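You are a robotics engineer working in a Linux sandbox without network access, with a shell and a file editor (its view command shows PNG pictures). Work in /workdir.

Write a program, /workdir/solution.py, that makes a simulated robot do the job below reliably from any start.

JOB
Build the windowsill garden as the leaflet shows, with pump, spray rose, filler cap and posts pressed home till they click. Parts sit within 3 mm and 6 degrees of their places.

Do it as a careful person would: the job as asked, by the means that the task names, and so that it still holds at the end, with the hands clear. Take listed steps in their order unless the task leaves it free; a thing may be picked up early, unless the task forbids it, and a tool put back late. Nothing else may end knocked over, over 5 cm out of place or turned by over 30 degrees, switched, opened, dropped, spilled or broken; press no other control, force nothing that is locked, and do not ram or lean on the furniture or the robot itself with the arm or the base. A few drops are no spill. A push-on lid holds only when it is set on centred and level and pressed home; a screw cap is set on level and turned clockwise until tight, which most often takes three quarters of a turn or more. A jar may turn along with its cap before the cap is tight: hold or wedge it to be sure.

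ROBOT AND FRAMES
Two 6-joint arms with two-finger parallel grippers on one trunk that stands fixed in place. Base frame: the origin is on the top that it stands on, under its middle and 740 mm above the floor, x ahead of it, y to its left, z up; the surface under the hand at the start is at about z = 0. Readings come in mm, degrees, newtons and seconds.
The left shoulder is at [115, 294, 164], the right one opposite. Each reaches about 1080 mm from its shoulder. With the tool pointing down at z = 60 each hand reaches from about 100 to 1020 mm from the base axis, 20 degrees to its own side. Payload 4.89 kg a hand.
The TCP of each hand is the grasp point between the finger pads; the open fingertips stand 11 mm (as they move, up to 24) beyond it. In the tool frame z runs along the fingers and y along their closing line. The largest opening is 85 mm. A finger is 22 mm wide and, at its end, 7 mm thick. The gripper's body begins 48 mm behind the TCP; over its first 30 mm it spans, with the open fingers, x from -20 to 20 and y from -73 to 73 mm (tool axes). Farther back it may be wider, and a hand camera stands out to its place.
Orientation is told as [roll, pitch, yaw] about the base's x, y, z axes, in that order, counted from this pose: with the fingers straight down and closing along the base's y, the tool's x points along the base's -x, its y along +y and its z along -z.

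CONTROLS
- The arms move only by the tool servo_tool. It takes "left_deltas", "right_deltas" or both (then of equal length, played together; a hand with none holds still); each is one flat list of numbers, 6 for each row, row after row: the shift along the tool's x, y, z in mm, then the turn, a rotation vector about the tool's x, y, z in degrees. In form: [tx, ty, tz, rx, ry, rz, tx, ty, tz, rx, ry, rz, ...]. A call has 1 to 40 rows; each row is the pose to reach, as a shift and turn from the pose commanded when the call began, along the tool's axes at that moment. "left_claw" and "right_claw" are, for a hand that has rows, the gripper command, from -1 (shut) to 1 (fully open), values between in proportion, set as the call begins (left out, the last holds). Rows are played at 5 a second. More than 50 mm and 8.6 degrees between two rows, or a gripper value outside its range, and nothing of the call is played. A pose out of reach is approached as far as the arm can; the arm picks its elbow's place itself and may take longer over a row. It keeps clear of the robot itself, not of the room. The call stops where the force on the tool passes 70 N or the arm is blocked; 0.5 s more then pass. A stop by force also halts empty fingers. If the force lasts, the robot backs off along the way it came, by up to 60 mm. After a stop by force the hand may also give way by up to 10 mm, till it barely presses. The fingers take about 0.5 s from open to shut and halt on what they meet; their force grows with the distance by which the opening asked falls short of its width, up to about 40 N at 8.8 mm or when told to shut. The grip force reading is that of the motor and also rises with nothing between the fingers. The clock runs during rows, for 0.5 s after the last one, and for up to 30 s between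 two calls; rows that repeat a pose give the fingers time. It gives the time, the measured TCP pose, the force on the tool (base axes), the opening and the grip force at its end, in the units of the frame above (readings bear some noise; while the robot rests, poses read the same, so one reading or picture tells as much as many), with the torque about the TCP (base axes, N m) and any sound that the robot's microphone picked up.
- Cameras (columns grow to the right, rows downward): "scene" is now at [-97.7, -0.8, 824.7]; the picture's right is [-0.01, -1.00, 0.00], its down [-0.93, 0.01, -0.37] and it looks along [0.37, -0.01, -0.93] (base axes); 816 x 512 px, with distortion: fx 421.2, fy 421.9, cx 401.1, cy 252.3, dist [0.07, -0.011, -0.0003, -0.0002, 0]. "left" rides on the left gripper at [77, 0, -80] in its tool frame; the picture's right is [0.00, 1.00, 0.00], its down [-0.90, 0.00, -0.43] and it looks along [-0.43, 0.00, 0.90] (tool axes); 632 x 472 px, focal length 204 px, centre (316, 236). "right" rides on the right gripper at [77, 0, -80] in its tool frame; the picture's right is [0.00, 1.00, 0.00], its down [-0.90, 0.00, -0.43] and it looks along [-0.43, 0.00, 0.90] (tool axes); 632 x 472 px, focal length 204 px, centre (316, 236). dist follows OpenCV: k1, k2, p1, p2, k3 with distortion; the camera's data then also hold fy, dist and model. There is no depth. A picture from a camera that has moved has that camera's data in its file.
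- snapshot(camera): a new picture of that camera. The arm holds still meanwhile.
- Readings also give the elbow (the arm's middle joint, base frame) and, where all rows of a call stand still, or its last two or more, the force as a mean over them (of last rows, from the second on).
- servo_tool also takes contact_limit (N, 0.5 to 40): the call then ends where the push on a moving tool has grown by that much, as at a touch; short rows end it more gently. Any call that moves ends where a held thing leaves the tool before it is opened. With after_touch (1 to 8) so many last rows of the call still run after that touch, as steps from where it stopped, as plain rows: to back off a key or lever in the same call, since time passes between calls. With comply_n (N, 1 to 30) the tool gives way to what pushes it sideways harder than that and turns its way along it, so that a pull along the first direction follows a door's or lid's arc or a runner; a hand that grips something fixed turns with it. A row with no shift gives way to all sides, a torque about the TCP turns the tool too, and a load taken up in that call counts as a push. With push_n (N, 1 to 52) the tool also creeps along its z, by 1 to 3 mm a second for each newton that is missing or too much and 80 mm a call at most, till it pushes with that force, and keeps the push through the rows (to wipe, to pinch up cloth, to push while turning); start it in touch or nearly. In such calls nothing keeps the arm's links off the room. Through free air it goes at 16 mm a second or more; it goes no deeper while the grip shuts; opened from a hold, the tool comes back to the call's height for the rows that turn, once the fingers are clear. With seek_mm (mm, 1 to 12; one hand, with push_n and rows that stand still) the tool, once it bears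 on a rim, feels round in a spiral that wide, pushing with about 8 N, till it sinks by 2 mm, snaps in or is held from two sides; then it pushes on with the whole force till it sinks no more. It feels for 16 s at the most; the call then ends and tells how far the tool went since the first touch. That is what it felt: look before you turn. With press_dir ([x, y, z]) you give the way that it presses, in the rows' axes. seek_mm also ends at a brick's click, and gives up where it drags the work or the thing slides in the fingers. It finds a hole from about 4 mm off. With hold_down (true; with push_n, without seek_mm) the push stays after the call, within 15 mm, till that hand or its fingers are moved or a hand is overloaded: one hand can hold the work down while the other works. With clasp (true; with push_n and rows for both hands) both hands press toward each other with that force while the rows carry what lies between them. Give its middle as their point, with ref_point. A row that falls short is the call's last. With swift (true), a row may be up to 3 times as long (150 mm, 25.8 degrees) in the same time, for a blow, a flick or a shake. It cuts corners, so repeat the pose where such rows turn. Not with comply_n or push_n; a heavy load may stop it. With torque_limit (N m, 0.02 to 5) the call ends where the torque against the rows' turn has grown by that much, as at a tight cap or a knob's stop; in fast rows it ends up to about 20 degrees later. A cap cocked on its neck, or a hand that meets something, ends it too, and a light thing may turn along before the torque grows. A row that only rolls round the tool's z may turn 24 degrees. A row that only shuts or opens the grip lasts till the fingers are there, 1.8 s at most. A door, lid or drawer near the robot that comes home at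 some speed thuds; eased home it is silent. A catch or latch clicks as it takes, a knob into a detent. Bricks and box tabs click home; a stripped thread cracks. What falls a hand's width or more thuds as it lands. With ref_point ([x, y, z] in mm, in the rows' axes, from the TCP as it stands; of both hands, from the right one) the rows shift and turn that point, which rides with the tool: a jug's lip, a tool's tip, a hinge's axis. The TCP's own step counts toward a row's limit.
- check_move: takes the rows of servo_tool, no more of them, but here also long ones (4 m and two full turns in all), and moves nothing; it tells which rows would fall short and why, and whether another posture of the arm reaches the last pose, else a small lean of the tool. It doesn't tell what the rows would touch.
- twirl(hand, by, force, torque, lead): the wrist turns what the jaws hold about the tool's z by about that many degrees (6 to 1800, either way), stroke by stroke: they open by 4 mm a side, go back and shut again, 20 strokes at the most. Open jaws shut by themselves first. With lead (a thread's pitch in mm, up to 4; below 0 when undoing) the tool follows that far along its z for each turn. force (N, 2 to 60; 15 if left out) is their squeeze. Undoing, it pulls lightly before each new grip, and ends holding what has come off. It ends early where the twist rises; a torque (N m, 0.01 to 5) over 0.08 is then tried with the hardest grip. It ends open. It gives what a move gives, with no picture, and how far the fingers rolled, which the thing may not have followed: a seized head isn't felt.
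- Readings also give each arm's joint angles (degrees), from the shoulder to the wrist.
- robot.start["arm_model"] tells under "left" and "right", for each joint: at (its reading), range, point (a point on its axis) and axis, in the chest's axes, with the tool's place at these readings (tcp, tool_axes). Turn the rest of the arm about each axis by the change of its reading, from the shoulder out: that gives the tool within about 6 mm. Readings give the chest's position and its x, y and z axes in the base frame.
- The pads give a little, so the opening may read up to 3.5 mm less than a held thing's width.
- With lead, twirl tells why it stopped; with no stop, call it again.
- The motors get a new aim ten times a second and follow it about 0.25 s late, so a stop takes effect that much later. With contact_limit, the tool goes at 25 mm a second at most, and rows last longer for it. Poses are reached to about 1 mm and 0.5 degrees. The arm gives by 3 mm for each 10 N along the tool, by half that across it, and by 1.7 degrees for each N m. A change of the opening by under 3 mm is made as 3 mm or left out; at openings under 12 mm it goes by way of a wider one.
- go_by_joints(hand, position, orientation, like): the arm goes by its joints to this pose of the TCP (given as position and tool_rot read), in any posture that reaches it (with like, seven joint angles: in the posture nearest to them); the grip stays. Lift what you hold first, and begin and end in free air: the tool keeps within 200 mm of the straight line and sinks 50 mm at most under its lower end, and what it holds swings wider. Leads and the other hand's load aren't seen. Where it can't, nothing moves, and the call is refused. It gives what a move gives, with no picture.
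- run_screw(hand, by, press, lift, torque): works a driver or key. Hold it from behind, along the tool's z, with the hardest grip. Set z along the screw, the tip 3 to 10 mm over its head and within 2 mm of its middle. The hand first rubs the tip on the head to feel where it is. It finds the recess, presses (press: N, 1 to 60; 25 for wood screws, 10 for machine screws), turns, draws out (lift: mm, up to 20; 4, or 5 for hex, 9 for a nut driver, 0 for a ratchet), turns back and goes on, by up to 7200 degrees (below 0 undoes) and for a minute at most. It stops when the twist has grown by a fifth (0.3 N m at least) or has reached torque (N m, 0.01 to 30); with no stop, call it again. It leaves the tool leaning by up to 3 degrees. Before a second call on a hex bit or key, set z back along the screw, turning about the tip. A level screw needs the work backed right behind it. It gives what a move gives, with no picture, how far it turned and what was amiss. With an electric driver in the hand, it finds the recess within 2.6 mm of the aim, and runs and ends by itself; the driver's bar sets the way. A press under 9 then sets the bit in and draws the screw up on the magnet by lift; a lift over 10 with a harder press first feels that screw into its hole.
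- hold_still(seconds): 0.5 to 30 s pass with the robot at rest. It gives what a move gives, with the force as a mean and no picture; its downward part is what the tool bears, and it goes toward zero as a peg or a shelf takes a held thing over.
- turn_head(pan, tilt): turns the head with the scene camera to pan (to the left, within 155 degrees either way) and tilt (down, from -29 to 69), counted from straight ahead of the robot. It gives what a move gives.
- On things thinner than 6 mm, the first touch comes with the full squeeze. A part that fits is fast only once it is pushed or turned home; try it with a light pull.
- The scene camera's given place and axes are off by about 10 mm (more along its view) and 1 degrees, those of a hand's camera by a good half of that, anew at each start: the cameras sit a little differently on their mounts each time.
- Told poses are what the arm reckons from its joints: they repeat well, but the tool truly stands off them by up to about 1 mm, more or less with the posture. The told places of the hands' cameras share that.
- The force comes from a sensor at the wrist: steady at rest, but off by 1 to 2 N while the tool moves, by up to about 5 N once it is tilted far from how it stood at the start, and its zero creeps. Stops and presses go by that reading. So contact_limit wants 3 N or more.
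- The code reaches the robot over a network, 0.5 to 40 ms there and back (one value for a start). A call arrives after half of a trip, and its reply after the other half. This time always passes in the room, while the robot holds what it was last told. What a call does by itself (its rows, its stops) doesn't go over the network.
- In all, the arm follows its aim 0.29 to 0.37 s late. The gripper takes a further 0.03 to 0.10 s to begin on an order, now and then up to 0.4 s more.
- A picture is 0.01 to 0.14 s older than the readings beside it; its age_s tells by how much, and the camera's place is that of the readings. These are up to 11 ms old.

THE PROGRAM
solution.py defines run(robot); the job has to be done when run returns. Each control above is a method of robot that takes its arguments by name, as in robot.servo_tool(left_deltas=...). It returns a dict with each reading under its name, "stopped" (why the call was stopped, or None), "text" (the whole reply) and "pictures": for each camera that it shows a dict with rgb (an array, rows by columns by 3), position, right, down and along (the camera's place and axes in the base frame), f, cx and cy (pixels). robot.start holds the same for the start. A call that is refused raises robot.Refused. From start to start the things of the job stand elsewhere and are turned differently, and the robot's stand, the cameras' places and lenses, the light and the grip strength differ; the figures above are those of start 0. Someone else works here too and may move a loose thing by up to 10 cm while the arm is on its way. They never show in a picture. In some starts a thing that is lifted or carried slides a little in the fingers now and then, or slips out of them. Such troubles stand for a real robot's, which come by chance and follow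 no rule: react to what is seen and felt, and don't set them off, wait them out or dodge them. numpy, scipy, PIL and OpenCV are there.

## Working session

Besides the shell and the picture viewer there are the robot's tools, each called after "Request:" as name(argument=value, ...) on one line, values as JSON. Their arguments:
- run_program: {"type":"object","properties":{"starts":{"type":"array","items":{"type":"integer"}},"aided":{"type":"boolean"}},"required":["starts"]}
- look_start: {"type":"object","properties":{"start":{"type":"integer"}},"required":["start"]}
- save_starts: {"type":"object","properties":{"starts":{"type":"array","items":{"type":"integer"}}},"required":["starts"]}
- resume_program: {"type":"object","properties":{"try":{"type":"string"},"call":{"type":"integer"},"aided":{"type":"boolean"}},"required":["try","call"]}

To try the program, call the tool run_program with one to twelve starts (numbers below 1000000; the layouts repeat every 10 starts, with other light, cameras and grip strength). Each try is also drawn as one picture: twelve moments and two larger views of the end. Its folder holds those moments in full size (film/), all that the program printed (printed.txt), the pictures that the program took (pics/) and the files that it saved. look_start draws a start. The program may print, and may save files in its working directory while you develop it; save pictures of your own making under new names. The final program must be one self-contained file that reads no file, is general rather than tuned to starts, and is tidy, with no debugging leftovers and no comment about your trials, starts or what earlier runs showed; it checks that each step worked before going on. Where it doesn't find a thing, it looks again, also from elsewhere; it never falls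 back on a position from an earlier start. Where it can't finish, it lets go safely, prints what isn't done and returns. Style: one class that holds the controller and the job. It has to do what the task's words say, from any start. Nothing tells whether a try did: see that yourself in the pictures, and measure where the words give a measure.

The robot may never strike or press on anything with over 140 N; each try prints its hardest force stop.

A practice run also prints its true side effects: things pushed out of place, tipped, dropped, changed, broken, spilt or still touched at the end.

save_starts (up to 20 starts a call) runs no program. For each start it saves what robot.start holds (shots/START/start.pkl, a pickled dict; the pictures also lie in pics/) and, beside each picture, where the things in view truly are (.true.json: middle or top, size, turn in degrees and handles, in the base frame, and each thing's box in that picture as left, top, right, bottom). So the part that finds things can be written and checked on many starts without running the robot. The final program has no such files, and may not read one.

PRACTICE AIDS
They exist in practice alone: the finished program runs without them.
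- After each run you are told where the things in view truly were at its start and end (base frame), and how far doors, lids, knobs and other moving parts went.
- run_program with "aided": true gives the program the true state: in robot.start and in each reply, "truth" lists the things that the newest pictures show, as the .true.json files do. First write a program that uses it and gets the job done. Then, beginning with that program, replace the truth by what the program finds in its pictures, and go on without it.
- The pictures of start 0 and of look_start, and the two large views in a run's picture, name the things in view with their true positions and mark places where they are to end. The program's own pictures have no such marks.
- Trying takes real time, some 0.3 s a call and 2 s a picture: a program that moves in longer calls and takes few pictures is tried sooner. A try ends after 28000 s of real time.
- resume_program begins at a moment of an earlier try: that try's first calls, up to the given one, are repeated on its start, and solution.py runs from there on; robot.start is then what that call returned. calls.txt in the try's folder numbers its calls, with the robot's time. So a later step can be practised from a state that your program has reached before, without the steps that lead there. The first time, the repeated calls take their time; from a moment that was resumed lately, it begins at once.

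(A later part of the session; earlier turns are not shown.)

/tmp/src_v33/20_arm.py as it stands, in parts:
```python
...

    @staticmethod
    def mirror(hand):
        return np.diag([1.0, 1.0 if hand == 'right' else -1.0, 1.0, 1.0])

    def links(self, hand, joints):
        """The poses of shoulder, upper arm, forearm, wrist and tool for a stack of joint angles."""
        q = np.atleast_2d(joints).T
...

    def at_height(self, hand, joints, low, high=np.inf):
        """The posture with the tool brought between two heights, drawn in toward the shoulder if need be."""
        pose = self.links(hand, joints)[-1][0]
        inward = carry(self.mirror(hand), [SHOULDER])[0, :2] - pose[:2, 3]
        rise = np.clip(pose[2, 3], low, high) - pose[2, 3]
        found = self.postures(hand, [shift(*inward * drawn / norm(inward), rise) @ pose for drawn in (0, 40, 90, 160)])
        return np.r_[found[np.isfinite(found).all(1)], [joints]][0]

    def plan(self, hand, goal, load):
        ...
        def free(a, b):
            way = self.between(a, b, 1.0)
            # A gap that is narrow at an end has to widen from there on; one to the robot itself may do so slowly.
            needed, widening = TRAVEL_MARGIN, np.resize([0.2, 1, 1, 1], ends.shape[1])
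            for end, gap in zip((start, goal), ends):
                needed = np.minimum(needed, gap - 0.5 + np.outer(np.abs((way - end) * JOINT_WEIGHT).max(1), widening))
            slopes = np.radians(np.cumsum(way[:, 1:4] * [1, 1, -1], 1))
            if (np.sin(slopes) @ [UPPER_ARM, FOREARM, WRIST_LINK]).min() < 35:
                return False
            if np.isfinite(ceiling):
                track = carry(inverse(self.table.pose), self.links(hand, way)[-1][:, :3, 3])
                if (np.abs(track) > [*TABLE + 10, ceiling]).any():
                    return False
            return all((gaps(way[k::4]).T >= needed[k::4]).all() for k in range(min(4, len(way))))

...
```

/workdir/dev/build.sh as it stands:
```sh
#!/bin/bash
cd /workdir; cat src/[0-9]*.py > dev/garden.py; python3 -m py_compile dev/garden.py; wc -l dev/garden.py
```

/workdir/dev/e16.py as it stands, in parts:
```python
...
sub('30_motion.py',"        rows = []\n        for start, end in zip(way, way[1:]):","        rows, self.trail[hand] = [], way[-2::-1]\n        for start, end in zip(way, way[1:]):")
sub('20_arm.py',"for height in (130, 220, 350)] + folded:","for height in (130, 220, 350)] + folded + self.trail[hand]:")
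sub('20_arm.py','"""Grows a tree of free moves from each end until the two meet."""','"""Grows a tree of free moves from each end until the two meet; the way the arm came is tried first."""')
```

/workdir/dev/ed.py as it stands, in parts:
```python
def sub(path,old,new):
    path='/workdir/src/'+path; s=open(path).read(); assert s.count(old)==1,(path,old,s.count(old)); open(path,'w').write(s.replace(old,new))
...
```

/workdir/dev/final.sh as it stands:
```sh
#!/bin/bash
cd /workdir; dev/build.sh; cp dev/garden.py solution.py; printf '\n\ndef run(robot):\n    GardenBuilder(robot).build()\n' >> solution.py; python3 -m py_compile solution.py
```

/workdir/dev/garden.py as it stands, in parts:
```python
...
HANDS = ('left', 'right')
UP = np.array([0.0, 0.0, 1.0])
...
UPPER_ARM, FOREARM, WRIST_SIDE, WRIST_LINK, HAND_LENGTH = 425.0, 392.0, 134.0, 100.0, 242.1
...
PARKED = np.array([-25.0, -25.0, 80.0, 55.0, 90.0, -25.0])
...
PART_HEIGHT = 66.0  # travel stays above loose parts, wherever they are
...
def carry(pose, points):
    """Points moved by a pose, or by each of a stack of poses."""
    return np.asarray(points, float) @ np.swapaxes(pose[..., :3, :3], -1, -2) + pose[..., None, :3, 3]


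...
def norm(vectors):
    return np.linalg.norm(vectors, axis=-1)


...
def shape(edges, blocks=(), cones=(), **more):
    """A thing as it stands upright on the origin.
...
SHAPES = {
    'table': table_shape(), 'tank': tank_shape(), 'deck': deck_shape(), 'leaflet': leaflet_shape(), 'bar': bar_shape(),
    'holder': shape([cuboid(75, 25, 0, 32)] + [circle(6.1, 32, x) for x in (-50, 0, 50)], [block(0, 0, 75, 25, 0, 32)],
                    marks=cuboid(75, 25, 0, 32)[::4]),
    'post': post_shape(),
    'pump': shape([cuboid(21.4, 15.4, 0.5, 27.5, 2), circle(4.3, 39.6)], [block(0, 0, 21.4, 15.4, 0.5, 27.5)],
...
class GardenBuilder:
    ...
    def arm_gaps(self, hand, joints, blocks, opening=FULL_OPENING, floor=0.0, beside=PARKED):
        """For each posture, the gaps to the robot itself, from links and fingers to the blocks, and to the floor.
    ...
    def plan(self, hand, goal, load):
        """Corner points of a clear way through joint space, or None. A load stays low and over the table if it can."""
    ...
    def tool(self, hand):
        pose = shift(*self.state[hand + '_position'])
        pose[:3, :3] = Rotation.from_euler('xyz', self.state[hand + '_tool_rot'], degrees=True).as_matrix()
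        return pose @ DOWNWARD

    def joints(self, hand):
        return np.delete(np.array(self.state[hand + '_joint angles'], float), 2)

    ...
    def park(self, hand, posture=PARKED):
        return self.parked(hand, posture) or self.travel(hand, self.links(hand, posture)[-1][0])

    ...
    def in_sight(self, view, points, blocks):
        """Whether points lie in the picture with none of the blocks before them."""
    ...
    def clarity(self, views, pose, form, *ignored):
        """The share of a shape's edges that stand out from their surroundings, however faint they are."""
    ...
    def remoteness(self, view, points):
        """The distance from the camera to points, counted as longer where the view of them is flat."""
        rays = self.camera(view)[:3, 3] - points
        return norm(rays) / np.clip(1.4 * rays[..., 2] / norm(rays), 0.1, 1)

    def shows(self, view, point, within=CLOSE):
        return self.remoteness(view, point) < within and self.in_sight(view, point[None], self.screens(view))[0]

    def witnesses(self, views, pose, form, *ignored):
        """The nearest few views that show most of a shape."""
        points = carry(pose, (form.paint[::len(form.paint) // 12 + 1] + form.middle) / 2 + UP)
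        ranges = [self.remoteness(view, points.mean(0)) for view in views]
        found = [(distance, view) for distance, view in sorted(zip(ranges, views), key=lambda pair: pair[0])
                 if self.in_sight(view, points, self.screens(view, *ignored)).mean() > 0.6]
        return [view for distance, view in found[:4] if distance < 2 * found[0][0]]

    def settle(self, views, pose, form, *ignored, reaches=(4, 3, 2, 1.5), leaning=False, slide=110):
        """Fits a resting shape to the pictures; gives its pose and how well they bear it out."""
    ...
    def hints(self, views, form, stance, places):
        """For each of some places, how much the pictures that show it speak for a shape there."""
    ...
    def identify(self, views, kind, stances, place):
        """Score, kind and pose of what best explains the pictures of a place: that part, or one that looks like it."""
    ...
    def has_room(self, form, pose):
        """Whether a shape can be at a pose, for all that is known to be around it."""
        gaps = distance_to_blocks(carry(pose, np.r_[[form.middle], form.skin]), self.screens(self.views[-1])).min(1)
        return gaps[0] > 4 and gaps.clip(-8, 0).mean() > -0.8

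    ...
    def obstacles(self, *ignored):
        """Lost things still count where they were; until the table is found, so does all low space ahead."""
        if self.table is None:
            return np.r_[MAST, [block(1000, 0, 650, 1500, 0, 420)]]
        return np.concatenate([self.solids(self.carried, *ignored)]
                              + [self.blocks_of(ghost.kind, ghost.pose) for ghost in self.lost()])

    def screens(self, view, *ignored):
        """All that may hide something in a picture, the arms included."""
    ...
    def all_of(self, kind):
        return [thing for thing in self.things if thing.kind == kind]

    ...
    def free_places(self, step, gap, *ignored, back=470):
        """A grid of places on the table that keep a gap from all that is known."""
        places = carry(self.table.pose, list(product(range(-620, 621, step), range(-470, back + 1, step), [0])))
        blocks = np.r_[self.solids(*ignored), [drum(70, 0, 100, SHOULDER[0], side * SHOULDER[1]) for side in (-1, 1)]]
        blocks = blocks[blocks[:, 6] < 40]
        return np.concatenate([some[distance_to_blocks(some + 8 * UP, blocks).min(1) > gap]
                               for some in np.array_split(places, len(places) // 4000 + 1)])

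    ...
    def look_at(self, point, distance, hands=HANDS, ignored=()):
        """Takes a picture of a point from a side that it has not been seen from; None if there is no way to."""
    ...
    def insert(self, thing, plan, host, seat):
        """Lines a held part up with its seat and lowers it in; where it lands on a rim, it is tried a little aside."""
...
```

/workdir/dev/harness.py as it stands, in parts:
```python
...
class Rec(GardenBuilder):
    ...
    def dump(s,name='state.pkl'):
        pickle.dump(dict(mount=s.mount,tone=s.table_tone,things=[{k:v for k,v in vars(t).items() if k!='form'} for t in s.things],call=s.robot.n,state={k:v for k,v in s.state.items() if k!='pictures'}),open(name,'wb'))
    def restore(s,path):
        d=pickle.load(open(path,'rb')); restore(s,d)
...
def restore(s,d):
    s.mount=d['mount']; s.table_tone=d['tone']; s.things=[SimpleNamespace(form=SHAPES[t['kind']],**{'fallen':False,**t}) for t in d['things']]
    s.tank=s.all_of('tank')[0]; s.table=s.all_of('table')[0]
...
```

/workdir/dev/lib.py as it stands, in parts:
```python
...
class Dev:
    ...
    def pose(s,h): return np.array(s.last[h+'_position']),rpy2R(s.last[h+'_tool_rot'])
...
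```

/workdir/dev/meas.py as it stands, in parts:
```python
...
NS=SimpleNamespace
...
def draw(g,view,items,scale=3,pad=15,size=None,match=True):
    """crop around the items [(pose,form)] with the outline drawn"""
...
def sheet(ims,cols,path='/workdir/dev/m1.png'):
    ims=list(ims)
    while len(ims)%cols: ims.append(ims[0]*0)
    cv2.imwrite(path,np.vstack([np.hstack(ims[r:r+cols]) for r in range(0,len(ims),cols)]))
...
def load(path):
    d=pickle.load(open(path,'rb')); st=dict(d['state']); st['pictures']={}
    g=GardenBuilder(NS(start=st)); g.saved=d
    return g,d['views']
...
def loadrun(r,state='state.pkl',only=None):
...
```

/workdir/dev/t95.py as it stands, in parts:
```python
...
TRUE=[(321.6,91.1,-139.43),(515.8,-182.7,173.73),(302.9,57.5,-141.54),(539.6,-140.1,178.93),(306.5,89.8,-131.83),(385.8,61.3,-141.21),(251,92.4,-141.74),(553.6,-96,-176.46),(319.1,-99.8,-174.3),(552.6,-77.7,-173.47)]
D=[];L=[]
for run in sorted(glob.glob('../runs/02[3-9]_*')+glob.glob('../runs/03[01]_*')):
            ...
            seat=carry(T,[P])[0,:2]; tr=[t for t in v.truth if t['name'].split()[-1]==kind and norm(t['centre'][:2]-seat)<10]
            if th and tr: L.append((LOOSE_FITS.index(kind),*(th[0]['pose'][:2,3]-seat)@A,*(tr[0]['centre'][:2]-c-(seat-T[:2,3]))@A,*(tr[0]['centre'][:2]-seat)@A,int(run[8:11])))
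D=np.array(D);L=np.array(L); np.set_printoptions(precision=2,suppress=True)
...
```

```bash
cd /workdir/dev && cat > t97.py <<'E'
from meas import *
import harness,time
good=pickle.load(open('../runs/031_start138/state0.pkl','rb'))
d=pickle.load(open('/tmp/replay.pkl','rb'))
g=GardenBuilder(NS(start=good['state'])); harness.restore(g,d)
for v in d['views'][-4:]:
    q=v.joints[v.hand]; sl=np.radians(np.cumsum(q[1:4]*[1,1,-1]))
    print(v.hand,v.tool[:3,3].round(),q.round(1),'radial',(np.sin(sl)@[UPPER_ARM,FOREARM,WRIST_LINK]).round(1),g.arm_gaps(v.hand,q,g.obstacles(),85,PART_HEIGHT).ravel().round(1))
g.state=dict(g.state); g.state['left_joint angles']=np.insert(q,2,0); g.state['right_joint angles']=np.insert(PARKED,2,0); g.state['left_finger_gap']=58
for trail in ([],[d['views'][-2].joints['left']]):
  for k in range(3):
    g.trail['left']=trail; t0=time.time(); w=g.plan('left',PARKED,None); print(np.round(w) if w else w,time.time()-t0)
E
export OMP_NUM_THREADS=1; time python3 t97.py
```

```text
left [-186.  555.  233.] [-163.6  -24.   125.1   92.   107.9  118.1] radial 227.5 [ 87.2 346.1 513.3  90.7]
left [-252.   90.  232.] [120.3 -12.3 125.1 131.4  97.3  19. ] radial 238.6 [ 83.6 108.5 129.   94.5]
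left [868. 492. 250.] [ -14.7   46.7   37.9   84.7   89.7 -134.3] radial 699.7 [91.  97.4 73.4 77. ]
left [-103.  323.  255.] [104.4 -55.  131.9  77.1  90.  -35.5] radial 33.4 [ 47.8 243.  240.6  70.3]
None 3.1703245639801025
None 3.268136739730835
None 3.139521837234497
None 3.1996357440948486
None 3.326892375946045
None 3.239912271499634
real	0m19.783s
user	0m19.672s
sys	0m0.104s
```

```bash
cd /workdir/dev && cat > e1.py <<'E'
from ed import *
sub('20_arm.py','''            slopes = np.radians(np.cumsum(way[:, 1:4] * [1, 1, -1], 1))
            if (np.sin(slopes) @ [UPPER_ARM, FOREARM, WRIST_LINK]).min() < 35:
                return False
''','''            if self.outreach(way).min() < min(35, self.outreach(start) - 5):
                return False
''')
sub('20_arm.py','''    def at_height(self''','''    @staticmethod
    def outreach(joints):
        """A measure of how far the wrist is from the shoulder's upright axis, near which the arm swings wildly."""
        return np.sin(np.radians(np.cumsum(joints[..., 1:4] * [1, 1, -1], -1))) @ [UPPER_ARM, FOREARM, WRIST_LINK]

    def at_height(self''')
E
PYTHONPATH=. python3 e1.py && ./build.sh && export OMP_NUM_THREADS=1 && python3 t97.py | tail -30 | tr '\n' ' ' | cut -c1-900; cat ../src/45_detect.py
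```

```text
2128 dev/garden.py
left [-186.  555.  233.] [-163.6  -24.   125.1   92.   107.9  118.1] radial 227.5 [ 87.2 346.1 513.3  90.7] left [-252.   90.  232.] [120.3 -12.3 125.1 131.4  97.3  19. ] radial 238.6 [ 83.6 108.5 129.   94.5] left [868. 492. 250.] [ -14.7   46.7   37.9   84.7   89.7 -134.3] radial 699.7 [91.  97.4 73.4 77. ] left [-103.  323.  255.] [104.4 -55.  131.9  77.1  90.  -35.5] radial 33.4 [ 47.8 243.  240.6  70.3] [[104. -55. 132.  77.  90. -35.]  [-25. -25.  80.  55.  90. -25.]] 0.04333925247192383 [[104. -55. 132.  77.  90. -35.]  [-25. -25.  80.  55.  90. -25.]] 0.04299283027648926 [[104. -55. 132.  77.  90. -35.]  [-25. -25.  80.  55.  90. -25.]] 0.04337477684020996 [[104. -55. 132.  77.  90. -35.]  [-25. -25.  80.  55.  90. -25.]] 0.04306459426879883 [[104. -55. 132.  77.  90. -35.]  [-25. -25.  80.  55.  90. -25.]] 0.04451346397399902 [[104. -55. 132.  77.  90. -35.]  [-25. -25.  80.  55

    # ------------------------------------------------------------------ finding things

    def balance(self, views, table):
        """Takes the table's colour as each camera sees it."""
        grid = carry(table.pose, [(x, y, 0) for x in range(-600, 601, 40) for y in range(-440, 441, 40)])
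        for hand in HANDS:
            seen = np.concatenate([self.sample(view.rgb, self.project(view, grid[self.in_sight(view, grid, ())]))
                                   for view in views if view.hand == hand])
            tone = np.log(seen[seen.max(1) < max(245, np.percentile(seen.max(1), 20))] + 12.0)
            self.table_tone[hand] = np.float32(np.median(tone - tone.mean(1, keepdims=True), 0))

    def tint(self, view, colour):
        """How much each pixel has of a colour; the step from the table to a thing of that colour is about 1."""
        if colour not in view.maps:
            tones = np.log(cv2.GaussianBlur(view.rgb, (0, 0), 0.6) + np.float32(12)) - self.table_tone[view.hand]
            red, green, blue = np.moveaxis(tones, -1, 0)
            hues = red - green, blue - (red + green) / 2
            share = np.prod([np.clip(np.minimum(hue - low, high - hue) / 0.16 + 0.5, 0, 1)
                             for hue, (low, high) in zip(hues, COLOURS[colour])], 0)
            if colour == 'black':
                share = share * (5.6 - green) / 0.7
            view.maps[colour] = np.uint8(50 * np.maximum(share, 0))
        return view.maps[colour] / np.float32(50)

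    def silhouette(self, view, pose, form):
        """Pixel places round the coloured part of a shape, and the outward directions there."""
        hulls = [cv2.convexHull(np.float32(self.project(view, carry(pose, piece))))[:, 0] for piece in form.pieces]
        found = []
        for hull in hulls:
            ring = np.r_[hull, hull[:1]]
            lengths = np.r_[0, np.cumsum(norm(np.diff(ring, axis=0)))]
            points = np.transpose([np.interp(np.arange(32) / 32 * lengths[-1], lengths, axis) for axis in ring.T])
            along = np.roll(points, -1, 0) - np.roll(points, 1, 0)
            outward = along[:, ::-1] * [1, -1] / np.maximum(norm(along), 1e-6)[:, None]
            found += [np.r_[point, way] for point, way in zip(points, outward)
                      if all(cv2.pointPolygonTest(other, tuple(point + 1.5 * way), False) < 0 for other in hulls)]
        return np.hsplit(np.reshape(found, (-1, 4)), 2)

    def fill(self, view, pose, form, offsets=((0, 0, 0),)):
        """The share of a shape's outline at which its colour ends, for each of some small shifts."""
        points, outward = self.silhouette(view, pose, form)
        middle = carry(pose, [form.middle])
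        points = points + (self.project(view, middle + offsets) - self.project(view, middle))[:, None]
        deeper, inner, outer, farther = (self.sample(self.tint(view, form.colour), points + reach * outward)
                                         for reach in (-4.5, -1.7, 1.7, 4.5))
        # Along its outline, metal mirrors what lies beside it.
        inner = np.maximum(inner, deeper * (form.colour == 'metal'))
        seen = self.uncovered(view, points + 4.5 * outward)
        return (np.clip((inner - np.maximum(outer, farther)) / 0.45, 0, 1) * seen).sum(1) / (seen.sum(1) + 3)

    def remoteness(self, view, points):
        """The distance from the camera to points, counted as longer where the view of them is flat."""
        rays = self.camera(view)[:3, 3] - points
        return norm(rays) / np.clip(1.4 * rays[..., 2] / norm(rays), 0.1, 1)

    def shows(self, view, point, within=CLOSE):
        return self.remoteness(view, point) < within and self.in_sight(view, point[None], self.screens(view))[0]

    def witnesses(self, views, pose, form, *ignored):
        """The nearest few views that show most of a shape."""
        points = carry(pose, (form.paint[::len(form.paint) // 12 + 1] + form.middle) / 2 + UP)
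        ranges = [self.remoteness(view, points.mean(0)) for view in views]
        found = [(distance, view) for distance, view in sorted(zip(ranges, views), key=lambda pair: pair[0])
                 if self.in_sight(view, points, self.screens(view, *ignored)).mean() > 0.6]
        return [view for distance, view in found[:4] if distance < 2 * found[0][0]]

    def settle(self, views, pose, form, *ignored, reaches=(4, 3, 2, 1.5), leaning=False, slide=110):
        """Fits a resting shape to the pictures; gives its pose and how well they bear it out."""
        spin = 0 if form.round and abs(pose[2, 2]) > 0.999 else 8
        spread = (5, 5, 5, 10, 10, 10) if leaning else (6, 6, 0, 0, 0, spin)
        pose, support = self.fit(views, pose, form, spread, reaches, ignored, shift(*carry(pose, [form.middle])[0]))
        if len(form.ends):
            # An upright post stands either on top of something or with its whole foot in a hole.
            upright = not leaning and pose[2, :3] @ form.lengthwise > 0.999
            ways = np.array([0, -POST_FOOT]) if upright else np.arange(-slide, slide + 1)
            poses = pose @ [shift(*way * form.lengthwise) for way in ways]
            lowest, resting = (carry(some, form.skin)[..., 2].min(-1) for some in (poses, pose))
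            possible = (lowest > min(resting, 0) - 1 - 2 * leaning) & (leaning | (lowest < resting + 2))
            pose = poses[(self.rate(views, poses, form.ends, 1) - np.abs(ways) / 3000 + possible).argmax()]
            middle = shift(*carry(pose, [form.middle])[0])
            pose, support = self.fit(views, pose, form, spread, reaches[-3:], ignored, middle)
        if colour_of(form, pose) is None:
            return pose, self.clarity(views, pose, form, *ignored)
        return pose, (support + np.mean([self.fill(view, pose, form) for view in views])) / 2

    def likeness(self, view, form, stance, places):
        """For each of some places, how much one picture looks like a shape there."""
        middle, sizes, eye = carry(stance, [form.middle])[0], np.ptp(form.paint, axis=0), self.camera(view)[:3, 3]
        if colour_of(form, stance):
            pixels = self.project(view, places + middle)[:, None]
            compass = circle(1.0, 0)[::2, :2] * (view.focal[0] / norm(places + middle - eye))[:, None, None]
            inner, outer = (self.sample(self.tint(view, form.colour), pixels + size * compass).mean(1)
                            for size in (0.3 * sizes.min(), 0.9 * min(sizes.max(), 2 * sizes.min())))
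            return np.clip(inner - outer, -0.3, 1.5)
        x, y, z = places.T
        if abs(stance[2, 2]) < 0.9:
            return np.max([self.edge_evidence(view, flat_poses(x, y, yaw, z) @ stance, form.edges[::4], 2)[0]
                           for yaw in range(0, 180, 15)], 0) / len(form.edges[::4])
        edges = self.outline(form, np.array([400.0, 0, 500]))[::2]
        poses = flat_poses(x, y, np.degrees(np.arctan2(eye[1] - y, eye[0] - x)), z)
        return self.edge_evidence(view, poses, edges, 1 + (eye[2] < 350))[0] / len(edges)

    def hints(self, views, form, stance, places):
        """For each of some places, how much the pictures that show it speak for a shape there."""
        middles = places + carry(stance, [form.middle])[0]
        values, weights = np.zeros((2, len(views), len(places)))
        for view, value, weight in zip(views, values, weights):
            near = self.in_sight(view, middles, ()) & (norm(middles - self.camera(view)[:3, 3]) < 800)
            if near.any():
                value[near] = self.likeness(view, form, stance, places[near])
                weight[near] = np.minimum(350 / self.remoteness(view, places[near]), 1) ** 2
        striking = np.argsort(-(values * weights).max(0, initial=0))[:4000]
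        for (view, weight), some in product(zip(views, weights), np.array_split(np.sort(striking), 20)):
            weight[some] *= self.in_sight(view, middles[some], self.screens(view))
        return (values * weights).sum(0) / (weights.sum(0) + 0.05)

    def lay(self, views, form, guesses, offsets):
        """The few guessed poses in which a shape best meets the pictures, each moved by the best of some offsets."""
        shifts, found = np.array([shift(*offset) for offset in offsets]), []
        for pose in guesses:
            poses, rating = shifts @ pose, 0
            for view in views:
                eye = carry(inverse(pose), [self.camera(view)[:3, 3]])[0]
                edges = self.outline(form, eye)[::2]
                rating = rating + self.edge_evidence(view, poses, edges, 1 + (norm(eye) < 350))[0] / len(edges)
                if colour_of(form, pose):
                    rating += self.fill(view, pose, form, shifts[:, :3, 3]) / 2
            found.append((rating.max(), poses[rating.argmax()]))
        return [pose for _, pose in sorted(found, key=lambda one: -one[0])[:4]]

    def identify(self, views, kind, stances, place):
        """Score, kind and pose of what best explains the pictures of a place: that part, or one that looks like it."""
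        rivals = [(kind, stance) for stance in stances]
        rivals += [(RIVALS[kind], stance) for stance in SHAPES[RIVALS[kind]].stances[:2]] if kind in RIVALS else []
        seeing, found = self.witnesses(views, shift(*place) @ stances[0], SHAPES[kind]), [(0.0, kind, None)]
        for name, stance in rivals if seeing else ():
            form = SHAPES[name]
            yaws = [0] if form.round and abs(stance[2, 2]) > 0.99 else range(0, 360, 12)
            for guess in self.lay(seeing, form, flat_poses(*place[:2], yaws, place[2]) @ stance,
                                  product(range(-16, 17, 2), repeat=2)):
                pose, score = self.settle(seeing, guess, form)
                if len(form.ends):
                    # Moved lengthwise, it may be in view of other pictures.
                    others = self.witnesses(views, pose, form)
                    pose, score = self.settle(others, pose, form, reaches=(2, 1.5), slide=10) if others else (pose, 0.0)
                found.append((score, name, pose))
        return self.recheck(views, *max(found, key=lambda one: one[0]), 1)

    def recheck(self, views, score, kind, pose, count):
        """A fit may end in view of other pictures than it began with; so many of these have to bear it out, too."""
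        seeing = self.witnesses(views, pose, SHAPES[kind], *self.all_of('deck')) if score > FAINT else []
        again = self.settle(seeing, pose, SHAPES[kind], reaches=(1.5,), slide=0)[1] if len(seeing) >= count else 0.0
        return min(score, again + 0.04), kind, pose

    def sightings(self, views, kind, places, stances):
        """Score, kind and pose of what is seen at the places that most look like a kind of part."""
        form, found = SHAPES[kind], []
        for group in [stances] if colour_of(form, stances[0]) else [[stance] for stance in stances]:
            rating = np.max([self.hints(views, form, stance, places) for stance in group], 0)
            least = max(0.4 * rating.max(initial=0), 0.1 if colour_of(form, group[0]) else 0.04)
            for _ in range(8):
                if rating.max(initial=0) > least:
                    place = places[rating.argmax()]
                    rating[norm(places - place) < 30] = 0
                    found.append(self.identify(views, kind, group, place))
        return [(score, name, pose) for score, name, pose in found
                if score > FAINT and self.has_room(SHAPES[name], pose)]

    def has_room(self, form, pose):
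        """Whether a shape can be at a pose, for all that is known to be around it."""
        gaps = distance_to_blocks(carry(pose, np.r_[[form.middle], form.skin]), self.screens(self.views[-1])).min(1)
        return gaps[0] > 4 and gaps.clip(-8, 0).mean() > -0.8

    def leaning(self, views, kind, point):
        """Score, kind and pose of sightings near a point, for a part that may lean on something or stick in a hole."""
        form, found = SHAPES[kind], []
        centred, span = shift(*-form.middle), np.arange(-20, 21) * (7 if kind == 'post' else 5)
        middles = np.array(list(product(span, span, range(10, 140, 5)))) + point * [1, 1, 0]
        middles = np.concatenate([some[distance_to_blocks(some, self.solids()).min(1) > 3]
                                  for some in np.array_split(middles, 12)])
        if kind == 'post':
            views = [view for view in views if self.shows(view, point, 1.3 * CLOSE)][-4:]
            rating = self.hints(views, form, form.rests[0] @ centred, middles)
            guesses = self.rods(views, middles[np.argsort(-rating)[:250]])
            return self.askew(views, kind) + self.try_poses(views, kind, guesses)
        rating = self.hints(views, form, centred, middles)
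        turns = [turn('z', yaw) @ turn('y', tilt) @ turn('z', spin) for tilt in range(0, 181, 20)
                 for yaw in np.linspace(0, 360, int(1 + 17 * np.sin(np.radians(tilt))), endpoint=False)
                 for spin in range(0, 1 if form.round else 180, 45)]
        for _ in range(2):
            middle = middles[rating.argmax()]
            rating[norm(middles - middle) < 30] = -1
            seeing = self.witnesses(views, shift(*middle) @ centred, form)
            for guess in self.lay(seeing, form, shift(*middle) @ turns @ centred,
                                  product(range(-9, 10, 3), repeat=3)) if seeing else ():
                pose, score = self.settle(seeing, guess, form, reaches=(5, 4, 3, 2, 1.5), leaning=True)
                found.append(self.recheck(views, score - 0.06, kind, pose, 2))
        return found

    def rods(self, views, points):
        """Poses of a post through two of some points, by how long a streak of its colour is seen between them."""
        ends = np.array(list(combinations(points, 2)))
        ends = ends[np.abs(norm(ends[:, 1] - ends[:, 0]) - 100) < 55]
        spots, rating = np.linspace(ends[:, 0], ends[:, 1], 12), np.zeros(len(ends))
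        for view in views:
            aside = np.cross(ends[:, 1] - ends[:, 0], ends[:, 0] - self.camera(view)[:3, 3])
            aside /= norm(aside)[:, None]
            colour = [self.sample(self.tint(view, 'metal'), self.project(view, spots + way * aside))
                      for way in (-13, 13, -3, 3)]
            rating += np.sqrt(np.clip(np.max(colour[2:], 0) - np.max(colour[:2], 0), 0, 0.5).sum(0))
        ends = ends[np.argsort(-rating ** 2 * norm(ends[:, 1] - ends[:, 0]))[:300]]
        return pointing(ends.mean(1), ends[:, 1] - ends[:, 0]) @ turn('y', 90) @ shift(*-SHAPES['post'].middle)

    def straight_edges(self, views, longest):
        """For each straight edge that two pictures may both show in free space, a pose at its end with x along it."""
        fans, found = [], [np.empty((0, 2, 3))]
        for view in views:
            grey = np.uint8(16 * np.sqrt(np.float32(view.rgb[..., 0])))
            ends = cv2.createLineSegmentDetector().detect(grey)[0].reshape(-1, 2, 2)
            ends = ends[(norm(ends[:, 1] - ends[:, 0]) > 18) & self.uncovered(view, ends).all(1)]
            flat = cv2.undistortPoints(((ends - view.centre) / view.focal).reshape(-1, 1, 2), np.eye(3), view.lens)
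            rays = np.c_[flat[:, 0], np.ones(len(flat))].reshape(-1, 2, 3) @ self.camera(view)[:3, :3].T
            fans.append((self.camera(view)[:3, 3], rays / norm(rays)[..., None]))
        for (eye, rays), (other_eye, others) in permutations(fans, 2):
            normals = np.cross(others[:, 0], others[:, 1])
            ranges = (normals @ (other_eye - eye))[:, None, None] / np.einsum('mk,nek->mne', normals, rays)
            ends = eye + ranges[..., None] * rays
            toward, lengths = ends.mean(2) - other_eye, norm(ends[:, :, 1] - ends[:, :, 0])
            between = (toward @ others.transpose(0, 2, 1)).min(2) / norm(toward) > others.prod(1).sum(1)[:, None]
            found.append(ends[between & (lengths > 60) & (lengths < longest + 15) & (ranges.min(2) > 60)
                              & (np.abs(ends[..., 2] - 125) < 125).all(2)])
        ends = np.concatenate(found)
        ends = ends[distance_to_blocks(ends.mean(1), self.screens(views[-1])).min(1) > 2]
        ends = np.r_[ends, ends[:, ::-1]]
        return pointing(ends[:, 0], ends[:, 1] - ends[:, 0])

    def askew(self, views, kind):
        """Score, kind and pose of sightings of a long part that may lie at any height and slope."""
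        form = SHAPES[kind]
        poses = (self.straight_edges(views, np.ptp(form.paint, axis=0).max())[:, None] @ form.rolls).reshape(-1, 4, 4)
        poses = poses[(carry(poses, form.skin[:12])[..., 2].min(1, initial=0) > -8)
                      & (self.stray([kind], poses[:, :3, 3]) < 400)]
        rating = self.rate(views, poses, form.marks, 2) if len(poses) else np.zeros(0)
        return self.try_poses(views, kind, poses[np.argsort(-rating)[:300]])

    def try_poses(self, views, kind, poses):
        """Score, kind and pose of a long part, fitted from the first few distinct ones of some guessed poses."""
        form, found = SHAPES[kind], []
        poses = poses[[index for index, pose in enumerate(poses) if self.has_room(form, pose)]]
        while len(poses) and len(found) < 8:
            seeing, pose = self.witnesses(views, poses[0], form), poses[0]
            poses = poses[norm(carry(poses, form.skin[:4]) - carry(pose, form.skin[:4])).max(1) > 30]
            if len(seeing) > 1:
                pose, score = self.settle(seeing, pose, form, reaches=(5, 4, 3, 2, 1.5), leaning=True)
                if form.round and tilt_of(pose) < 4:
                    pose = shift(*carry(pose, [form.middle])[0] - form.middle)
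                # Each half has to rest on something.
                points, half = carry(pose, form.skin), (form.skin - form.middle) @ form.lengthwise > 0
                gaps = np.minimum(distance_to_blocks(points, self.screens(views[-1])).min(1), points[:, 2])
                found.append((score - np.clip(max(gaps[half].min(), gaps[~half].min()) / 250, 0.05, 0.25), kind, pose))
        return found

    def in_seats(self, views, kind):
        """Score, kind and pose of what is seen in the open seats of a part, should it have fallen into one."""
        form, found = SHAPES[kind], []
        for seat in [self.tank.pose @ shift(*place) for name, _, place in STEPS if name == kind]:
            top = carry(seat, [form.blocks[:, 7].max() * UP])
            seeing = [view for view in views if self.shows(view, top[0])]
            if len(seeing) > 1:
                pose, support = self.fit(seeing, seat, form, (1.5, 1.5, 3, 0, 0, 0), (4, 2.5, 1.5))
                found.append((support + 0.08, kind, pose))
        return [one for one in found if one[0] > SURE]
```

```bash
cd /workdir/dev && cat > t98.py <<'E'
from meas import *
import harness,time
good=pickle.load(open('../runs/031_start138/state0.pkl','rb'))
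d=pickle.load(open('/tmp/replay.pkl','rb'))
g=GardenBuilder(NS(start=good['state'])); harness.restore(g,d); V=d['views']; f=SHAPES['dome']
D=g.all_of('dome'); g.things=[t for t in g.things if t.kind!='dome']; ims=[]
for t in D:
  for n in (18,23,25,30,35):
    W=g.witnesses(V[:n],t.pose,f); p,s=g.settle(W,t.pose,f); print(t.pose[:2,3].round(),n,[(v.index,round(float(g.remoteness(v,p[:3,3]))),round(g.clarity([v],p,f),2)) for v in W],round(s,2))
t=D[-1]
for v in g.witnesses(V,t.pose,f)+g.witnesses(V[:25],t.pose,f): ims.append(draw(g,v,[(t.pose,f)],size=(300,260),pad=25))
sheet(ims,4)
E
export OMP_NUM_THREADS=1; time python3 t98.py
```

```text
[234. 166.] 18 [(9, 471, np.float64(0.73)), (15, 491, np.float64(0.83)), (3, 589, np.float64(0.82)), (2, 591, np.float64(0.87))] 0.83
[234. 166.] 23 [(22, 323, np.float64(0.87)), (9, 476, np.float64(0.93)), (15, 495, np.float64(0.85)), (3, 588, np.float64(0.81))] 0.89
[234. 166.] 25 [(24, 322, np.float64(0.86)), (22, 323, np.float64(0.83)), (9, 477, np.float64(0.94)), (15, 497, np.float64(0.82))] 0.89
[234. 166.] 30 [(24, 322, np.float64(0.86)), (22, 323, np.float64(0.83)), (9, 477, np.float64(0.94)), (15, 497, np.float64(0.82))] 0.89
[234. 166.] 35 [(24, 322, np.float64(0.88)), (22, 323, np.float64(0.83)), (9, 477, np.float64(0.94)), (34, 499, np.float64(0.83))] 0.89
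[  77. -292.] 18 [(12, 498, np.float64(0.71)), (6, 678, np.float64(0.88)), (7, 681, np.float64(0.77)), (10, 647, np.float64(0.86))] 0.83
[  77. -292.] 23 [(18, 247, np.float64(0.84))] 0.84
[  77. -292.] 25 [(18, 247, np.float64(0.84))] 0.84
[  77. -292.] 30 [(18, 247, np.float64(0.84))] 0.84
[  77. -292.] 35 [(18, 247, np.float64(0.84))] 0.84
[-200.  -27.] 18 [(7, 962, np.float64(0.92)), (6, 1011, np.float64(0.95)), (16, 1219, np.float64(0.58)), (8, 1510, np.float64(0.68))] 0.83
[-200.  -27.] 23 [(20, 230, np.float64(0.81))] 0.81
[-200.  -27.] 25 [(20, 230, np.float64(0.81))] 0.81
[-200.  -27.] 30 [(20, 230, np.float64(0.81))] 0.81
[-200.  -27.] 35 [(20, 229, np.float64(0.86)), (32, 344, np.float64(0.69))] 0.78
[77. 77.] 18 [(15, 490, np.float64(0.96)), (0, 663, np.float64(0.82)), (3, 670, np.float64(0.75)), (2, 681, np.float64(0.76))] 0.84
[77. 77.] 23 [(22, 250, np.float64(0.55))] 0.55
[77. 77.] 25 [(24, 250, np.float64(0.52)), (22, 250, np.float64(0.54))] 0.54
[77. 77.] 30 [(24, 250, np.float64(0.52)), (22, 250, np.float64(0.54))] 0.54
[77. 77.] 35 [(24, 250, np.float64(0.51)), (22, 250, np.float64(0.47)), (34, 453, np.float64(0.83))] 0.62
real	0m2.015s
user	0m1.954s
sys	0m0.056s
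```

View /workdir/dev/m1.png

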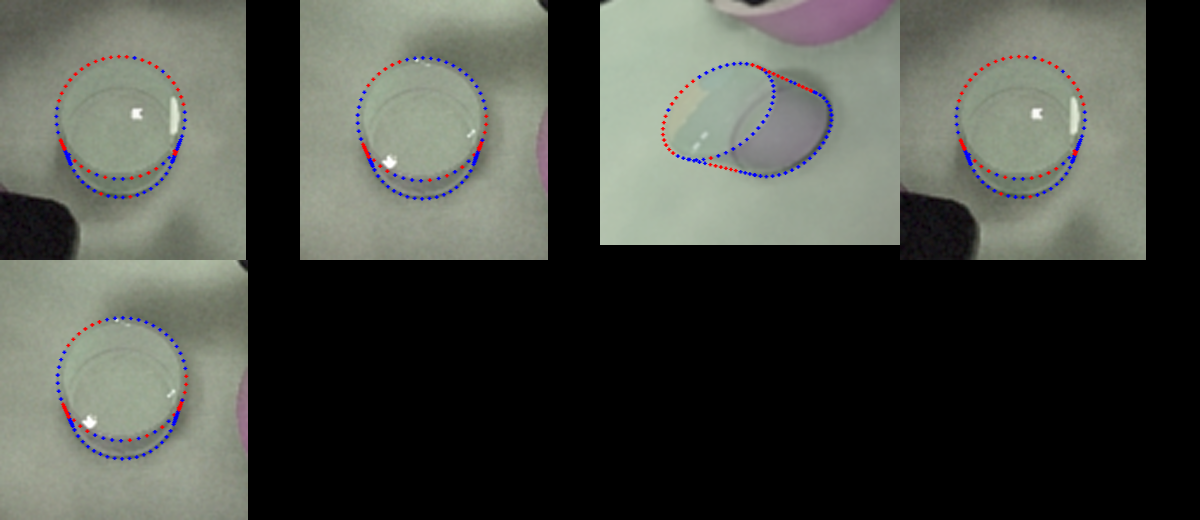

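```bash
cd /workdir/dev && cat > t99.py <<'E'
from meas import *
import harness,time
class W(GardenBuilder):
    k=2
    def witnesses(self, views, pose, form, *ignored):
        points = carry(pose, (form.paint[::len(form.paint) // 12 + 1] + form.middle) / 2 + UP)
        ranges = [self.remoteness(view, points.mean(0)) for view in views]
        found = [(distance, view) for distance, view in sorted(zip(ranges, views), key=lambda pair: pair[0])
                 if self.in_sight(view, points, self.screens(view, *ignored)).mean() > 0.6]
        return [view for distance, view in found[:4] if distance < self.k * found[0][0]]
R=sorted(glob.glob('../runs/02[3-9]_*')+glob.glob('../runs/03[01]_*'))[int(sys.argv[1])::2]
for run in R:
    try:
        c=pickle.load(open(run+'/state0.pkl','rb'))['call']; g,V=loadrun(run,'state0.pkl',only=lambda v:v.call<=c)
    except Exception: continue
    g.__class__=W; V=g.views=[v for v in V if v.call<=c]
    D=np.array([t.pose[:3,3] for t in g.all_of('dome')]); g.things=[t for t in g.things if t.kind!='dome']; f=SHAPES['dome']
    P=g.free_places(5,6); rating=g.hints(V,f,f.stances[0],P); T=[];F=[]
    for _ in range(10):
        place=P[rating.argmax()]; rating[norm(P-place)<30]=0; s=[]
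        for g.k in (2,3):
            sc,_,p=g.identify(V,'dome',f.stances[:1],place); s.append(sc if p is not None and g.has_room(f,p) else 0)
        if p is None: continue
        close=sum(g.shows(v,p[:3,3]+20*UP) for v in V)
        if norm(D-p[:3,3]).min()<8: T.append(s)
        elif close and norm(D-p[:3,3]).min()>25: F.append(s)
    print(run[8:],len(T),np.min(T,0).round(2),len(F),np.max(F+[[0,0]],0).round(2),flush=True)
E
export OMP_NUM_THREADS=1; (python3 t99.py 0 > /tmp/a0.txt 2>&1 &  python3 t99.py 1 > /tmp/a1.txt 2>&1; wait); cat /tmp/a0.txt /tmp/a1.txt | sort | sed 's/_start/ /' | paste - - - 
```

```text
023 51 4 [0.71 0.8 ] 2 [0.04 0.04]	023 52 4 [0.72 0.78] 0 [0 0]	023 55 4 [0.69 0.75] 1 [0.04 0.04]
023 56 4 [0.65 0.68] 3 [0.46 0.46]	023 57 3 [0.95 0.92] 4 [0.94 0.94]	023 59 4 [0.82 0.82] 3 [0.04 0.04]
026 80 3 [0.83 0.84] 1 [0.63 0.68]	026 81 4 [0.83 0.85] 2 [0.04 0.04]	026 83 4 [0.92 0.92] 3 [0.29 0.43]
026 85 4 [0.87 0.87] 4 [0.04 0.42]	027 90 4 [0.83 0.83] 1 [0.04 0.04]	027 91 4 [0.9 0.9] 2 [0.47 0.47]
027 92 4 [0.64 0.64] 1 [0.04 0.  ]	027 93 4 [0.74 0.86] 1 [0.48 0.48]	027 94 4 [0.64 0.68] 4 [0.4 0.4]
027 95 4 [0.79 0.84] 1 [0.04 0.04]	028 101 4 [0.89 0.89] 2 [0.38 0.04]	028 104 4 [0.77 0.78] 2 [0.4 0.4]
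028 106 4 [0.82 0.83] 3 [0.44 0.45]	028 107 4 [0.77 0.86] 2 [0.45 0.38]	028 109 4 [0.8 0.8] 3 [0.04 0.39]
029 110 4 [0.84 0.84] 1 [0.45 0.45]	029 112 4 [0.82 0.83] 1 [0.04 0.41]	029 113 4 [0.8 0.8] 2 [0.04 0.36]
029 115 4 [0.85 0.85] 1 [0.35 0.04]	029 118 4 [0.87 0.84] 1 [0.4  0.04]	030 120 4 [0.75 0.8 ] 1 [0.37 0.37]
030 121 4 [0.88 0.86] 1 [0.45 0.45]	030 124 4 [0.83 0.83] 4 [0.39 0.39]	030 126 4 [0.8  0.81] 3 [0.55 0.55]
030 129 4 [0.66 0.8 ] 0 [0 0]	031 132 4 [0.75 0.75] 0 [0 0]	031 133 4 [0.8 0.8] 2 [0.53 0.53]
031 135 4 [0.8  0.87] 2 [0.43 0.43]	031 137 4 [0.81 0.82] 0 [0 0]	031 138 4 [0.64 0.74] 2 [0.36 0.36]
```

```bash
cd /workdir/dev && cat > e2.py <<'E'
from ed import *
sub('45_detect.py','''"""The nearest few views that show most of a shape."""''','''"""The nearest few views that show most of a shape; a clear one often shows better from afar."""''')
sub('45_detect.py','''if distance < 2 * found[0][0]]''','''if distance < (3 if form is SHAPES['dome'] else 2) * found[0][0]]''')
E
PYTHONPATH=. python3 e2.py && ./build.sh && awk 'length>120' garden.py; cat > t100.py <<'E'
"""fuzz: looks at random places, with joint noise; can the arm always get back to parked?"""
from meas import *
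import harness,time
class K(GardenBuilder):
    def follow(s,hand,way,pace):
        s.trail[hand]=way[-2::-1]; q=way[-1]+s.rng.normal(0,0.35,6); s.state[hand+'_joint angles']=np.insert(q,2,0)
    def snap(s,hand): return hand
    def plan(s,*a):
        t0=time.time(); w=GardenBuilder.plan(s,*a); s.n+=1; s.bad+=w is None; return w
RUNS={}
for r in sorted(glob.glob('../runs/02[7-9]_*')+glob.glob('../runs/030_*')): RUNS[int(r[-1])]=r
for k in list(range(10))[int(sys.argv[1])::2]:
    d=pickle.load(open(RUNS[k]+'/state0.pkl','rb')); g=K(NS(start=dict(d['state']))); harness.restore(g,d); g.rng=np.random.default_rng(k); g.n=g.bad=0
    for h in HANDS: g.state[h+'_joint angles']=np.insert(PARKED,2,0)
    P=g.free_places(30,15); t0=time.time(); none=stuck=n=0
    while time.time()-t0<100:
        p=P[g.rng.integers(len(P))]+20*UP; n+=1
        h=g.look_at(p,g.rng.choice([190,230,330]))
        if h is None: none+=1; continue
        q=g.joints(h); tr=g.trail[h]
        if not g.park(h):
            stuck+=1; print('  stuck',k,h,q.round(),g.arm_gaps(h,q,g.obstacles(),85,PART_HEIGHT).ravel().round(),g.outreach(q).round(),g.park(h),flush=True)
            g.state[h+'_joint angles']=np.insert(PARKED,2,0)
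        elif n%2: g.state[h+'_joint angles']=np.insert(q,2,0); g.trail[h]=tr
    print(k,'looks',n,'no view',none,'stuck',stuck,'plans',g.n,'failed',g.bad,flush=True)
E
export OMP_NUM_THREADS=1; (python3 t100.py 0 > /tmp/a0.txt 2>&1 &  python3 t100.py 1 > /tmp/a1.txt 2>&1; wait); cat /tmp/a0.txt /tmp/a1.txt
```

```text
2128 dev/garden.py
0 looks 310 no view 0 stuck 0 plans 652 failed 6
2 looks 168 no view 0 stuck 0 plans 359 failed 12
4 looks 200 no view 0 stuck 0 plans 423 failed 10
6 looks 126 no view 0 stuck 0 plans 281 failed 16
8 looks 284 no view 2 stuck 0 plans 584 failed 12
1 looks 663 no view 1 stuck 0 plans 1368 failed 12
3 looks 816 no view 5 stuck 0 plans 1671 failed 8
5 looks 245 no view 1 stuck 0 plans 524 failed 14
7 looks 355 no view 2 stuck 0 plans 741 failed 22
9 looks 371 no view 7 stuck 0 plans 768 failed 26
```

```bash
cd /workdir/dev; sed -e 's/,int(run\[8:11\])))/,int(run[8:11]))); X.append((n,v.hand=="left",np.degrees(np.arctan2(A[1,0],A[0,0])),tilt_of(v.tool@DOWNWARD)))/' -e 's/^D=\[\];L=\[\]/D=[];L=[];X=[]/' t95.py > t101.py && cat >> t101.py <<'E'
X=np.array(X); pickle.dump((L,X),open('/tmp/t101.pkl','wb'))
E
export OMP_NUM_THREADS=1; python3 t101.py; cat > t102.py <<'E'
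import pickle,numpy as np
np.set_printoptions(precision=1,suppress=True,linewidth=200)
L,X=pickle.load(open('/tmp/t101.pkl','rb')); k=L[:,-1]>=27; L=L[k];X=X[k]
M=[];R=[]
for n in np.unique(X[:,0]):
    for h in(0,1):
        s=(X[:,0]==n)&(X[:,1]==h)
        if s.sum()>2:
            M.append(L[s,1:5].mean(0)); R+=list((L[s,1:5]-M[-1])*np.sqrt(s.sum()/(s.sum()-1)))
np.set_printoptions(precision=2)
print('cols: measured xy, true xy'); print('between',np.std(M,0),np.mean(M,0),len(M),'within',np.std(R,0))
for i in range(3):
    for h in(0,1):
        s=(L[:,0]==i)&(X[:,1]==h); print(i,h,s.sum(),L[s,1:7].mean(0),L[s,1:7].std(0))
E
python3 t102.py
```

```text
deck 42 measured mean/sd [0.11 0.02] [0.48 0.43] true [ 0.25 -0.04] [0.51 0.63] diff sd [0.4  0.44] slope [np.float64(0.72), np.float64(1.04)] yaw [0.16 0.16] 0.4
basket 100 measured [0.24 0.04] [0.5  0.41] true vs deck [-0.03  0.02] [0.63 0.6 ] diff sd [0.49 0.46] slope [np.float64(0.82), np.float64(0.93)] pct [0.58 0.88 1.03 1.22 1.51]
pod 100 measured [0.46 0.  ] [0.66 0.57] true vs deck [0.23 0.07] [0.81 0.71] diff sd [0.48 0.44] slope [np.float64(0.98), np.float64(0.97)] pct [0.79 1.35 1.53 1.6  1.93]
dome 100 measured [0.22 0.11] [0.7  0.51] true vs deck [0.2  0.04] [0.86 0.67] diff sd [0.8  0.59] slope [np.float64(0.61), np.float64(0.71)] pct [0.7  1.15 1.43 1.65 1.97]
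cols: measured xy, true xy
between [0.37 0.29 0.43 0.4 ] [0.32 0.04 0.17 0.04] 45 within [0.56 0.45 0.71 0.57]
0 0 47 [ 0.24  0.11 -0.04 -0.07 -0.3   0.06] [0.54 0.36 0.59 0.62 0.7  0.69]
0 1 53 [ 0.24 -0.03 -0.02  0.1   0.06  0.08] [0.47 0.43 0.67 0.56 0.63 0.75]
1 0 49 [ 0.36 -0.05  0.25 -0.01 -0.06  0.03] [0.7  0.63 0.87 0.7  0.89 0.69]
1 1 51 [0.56 0.06 0.2  0.15 0.32 0.18] [0.6  0.5  0.74 0.71 0.74 0.7 ]
2 0 44 [-0.01  0.05  0.34 -0.17  0.29 -0.11] [0.6  0.5  0.81 0.74 0.79 0.64]
2 1 56 [0.39 0.16 0.09 0.21 0.15 0.15] [0.73 0.51 0.89 0.57 0.81 0.73]
```

```bash
cd /workdir && dev/final.sh && cp -r src /tmp/src_v34 && awk 'length>120' solution.py | wc -l && md5sum solution.py
```

```text
2128 dev/garden.py
0
4160bf05d5568813892d3b9d279537fd  solution.py
```

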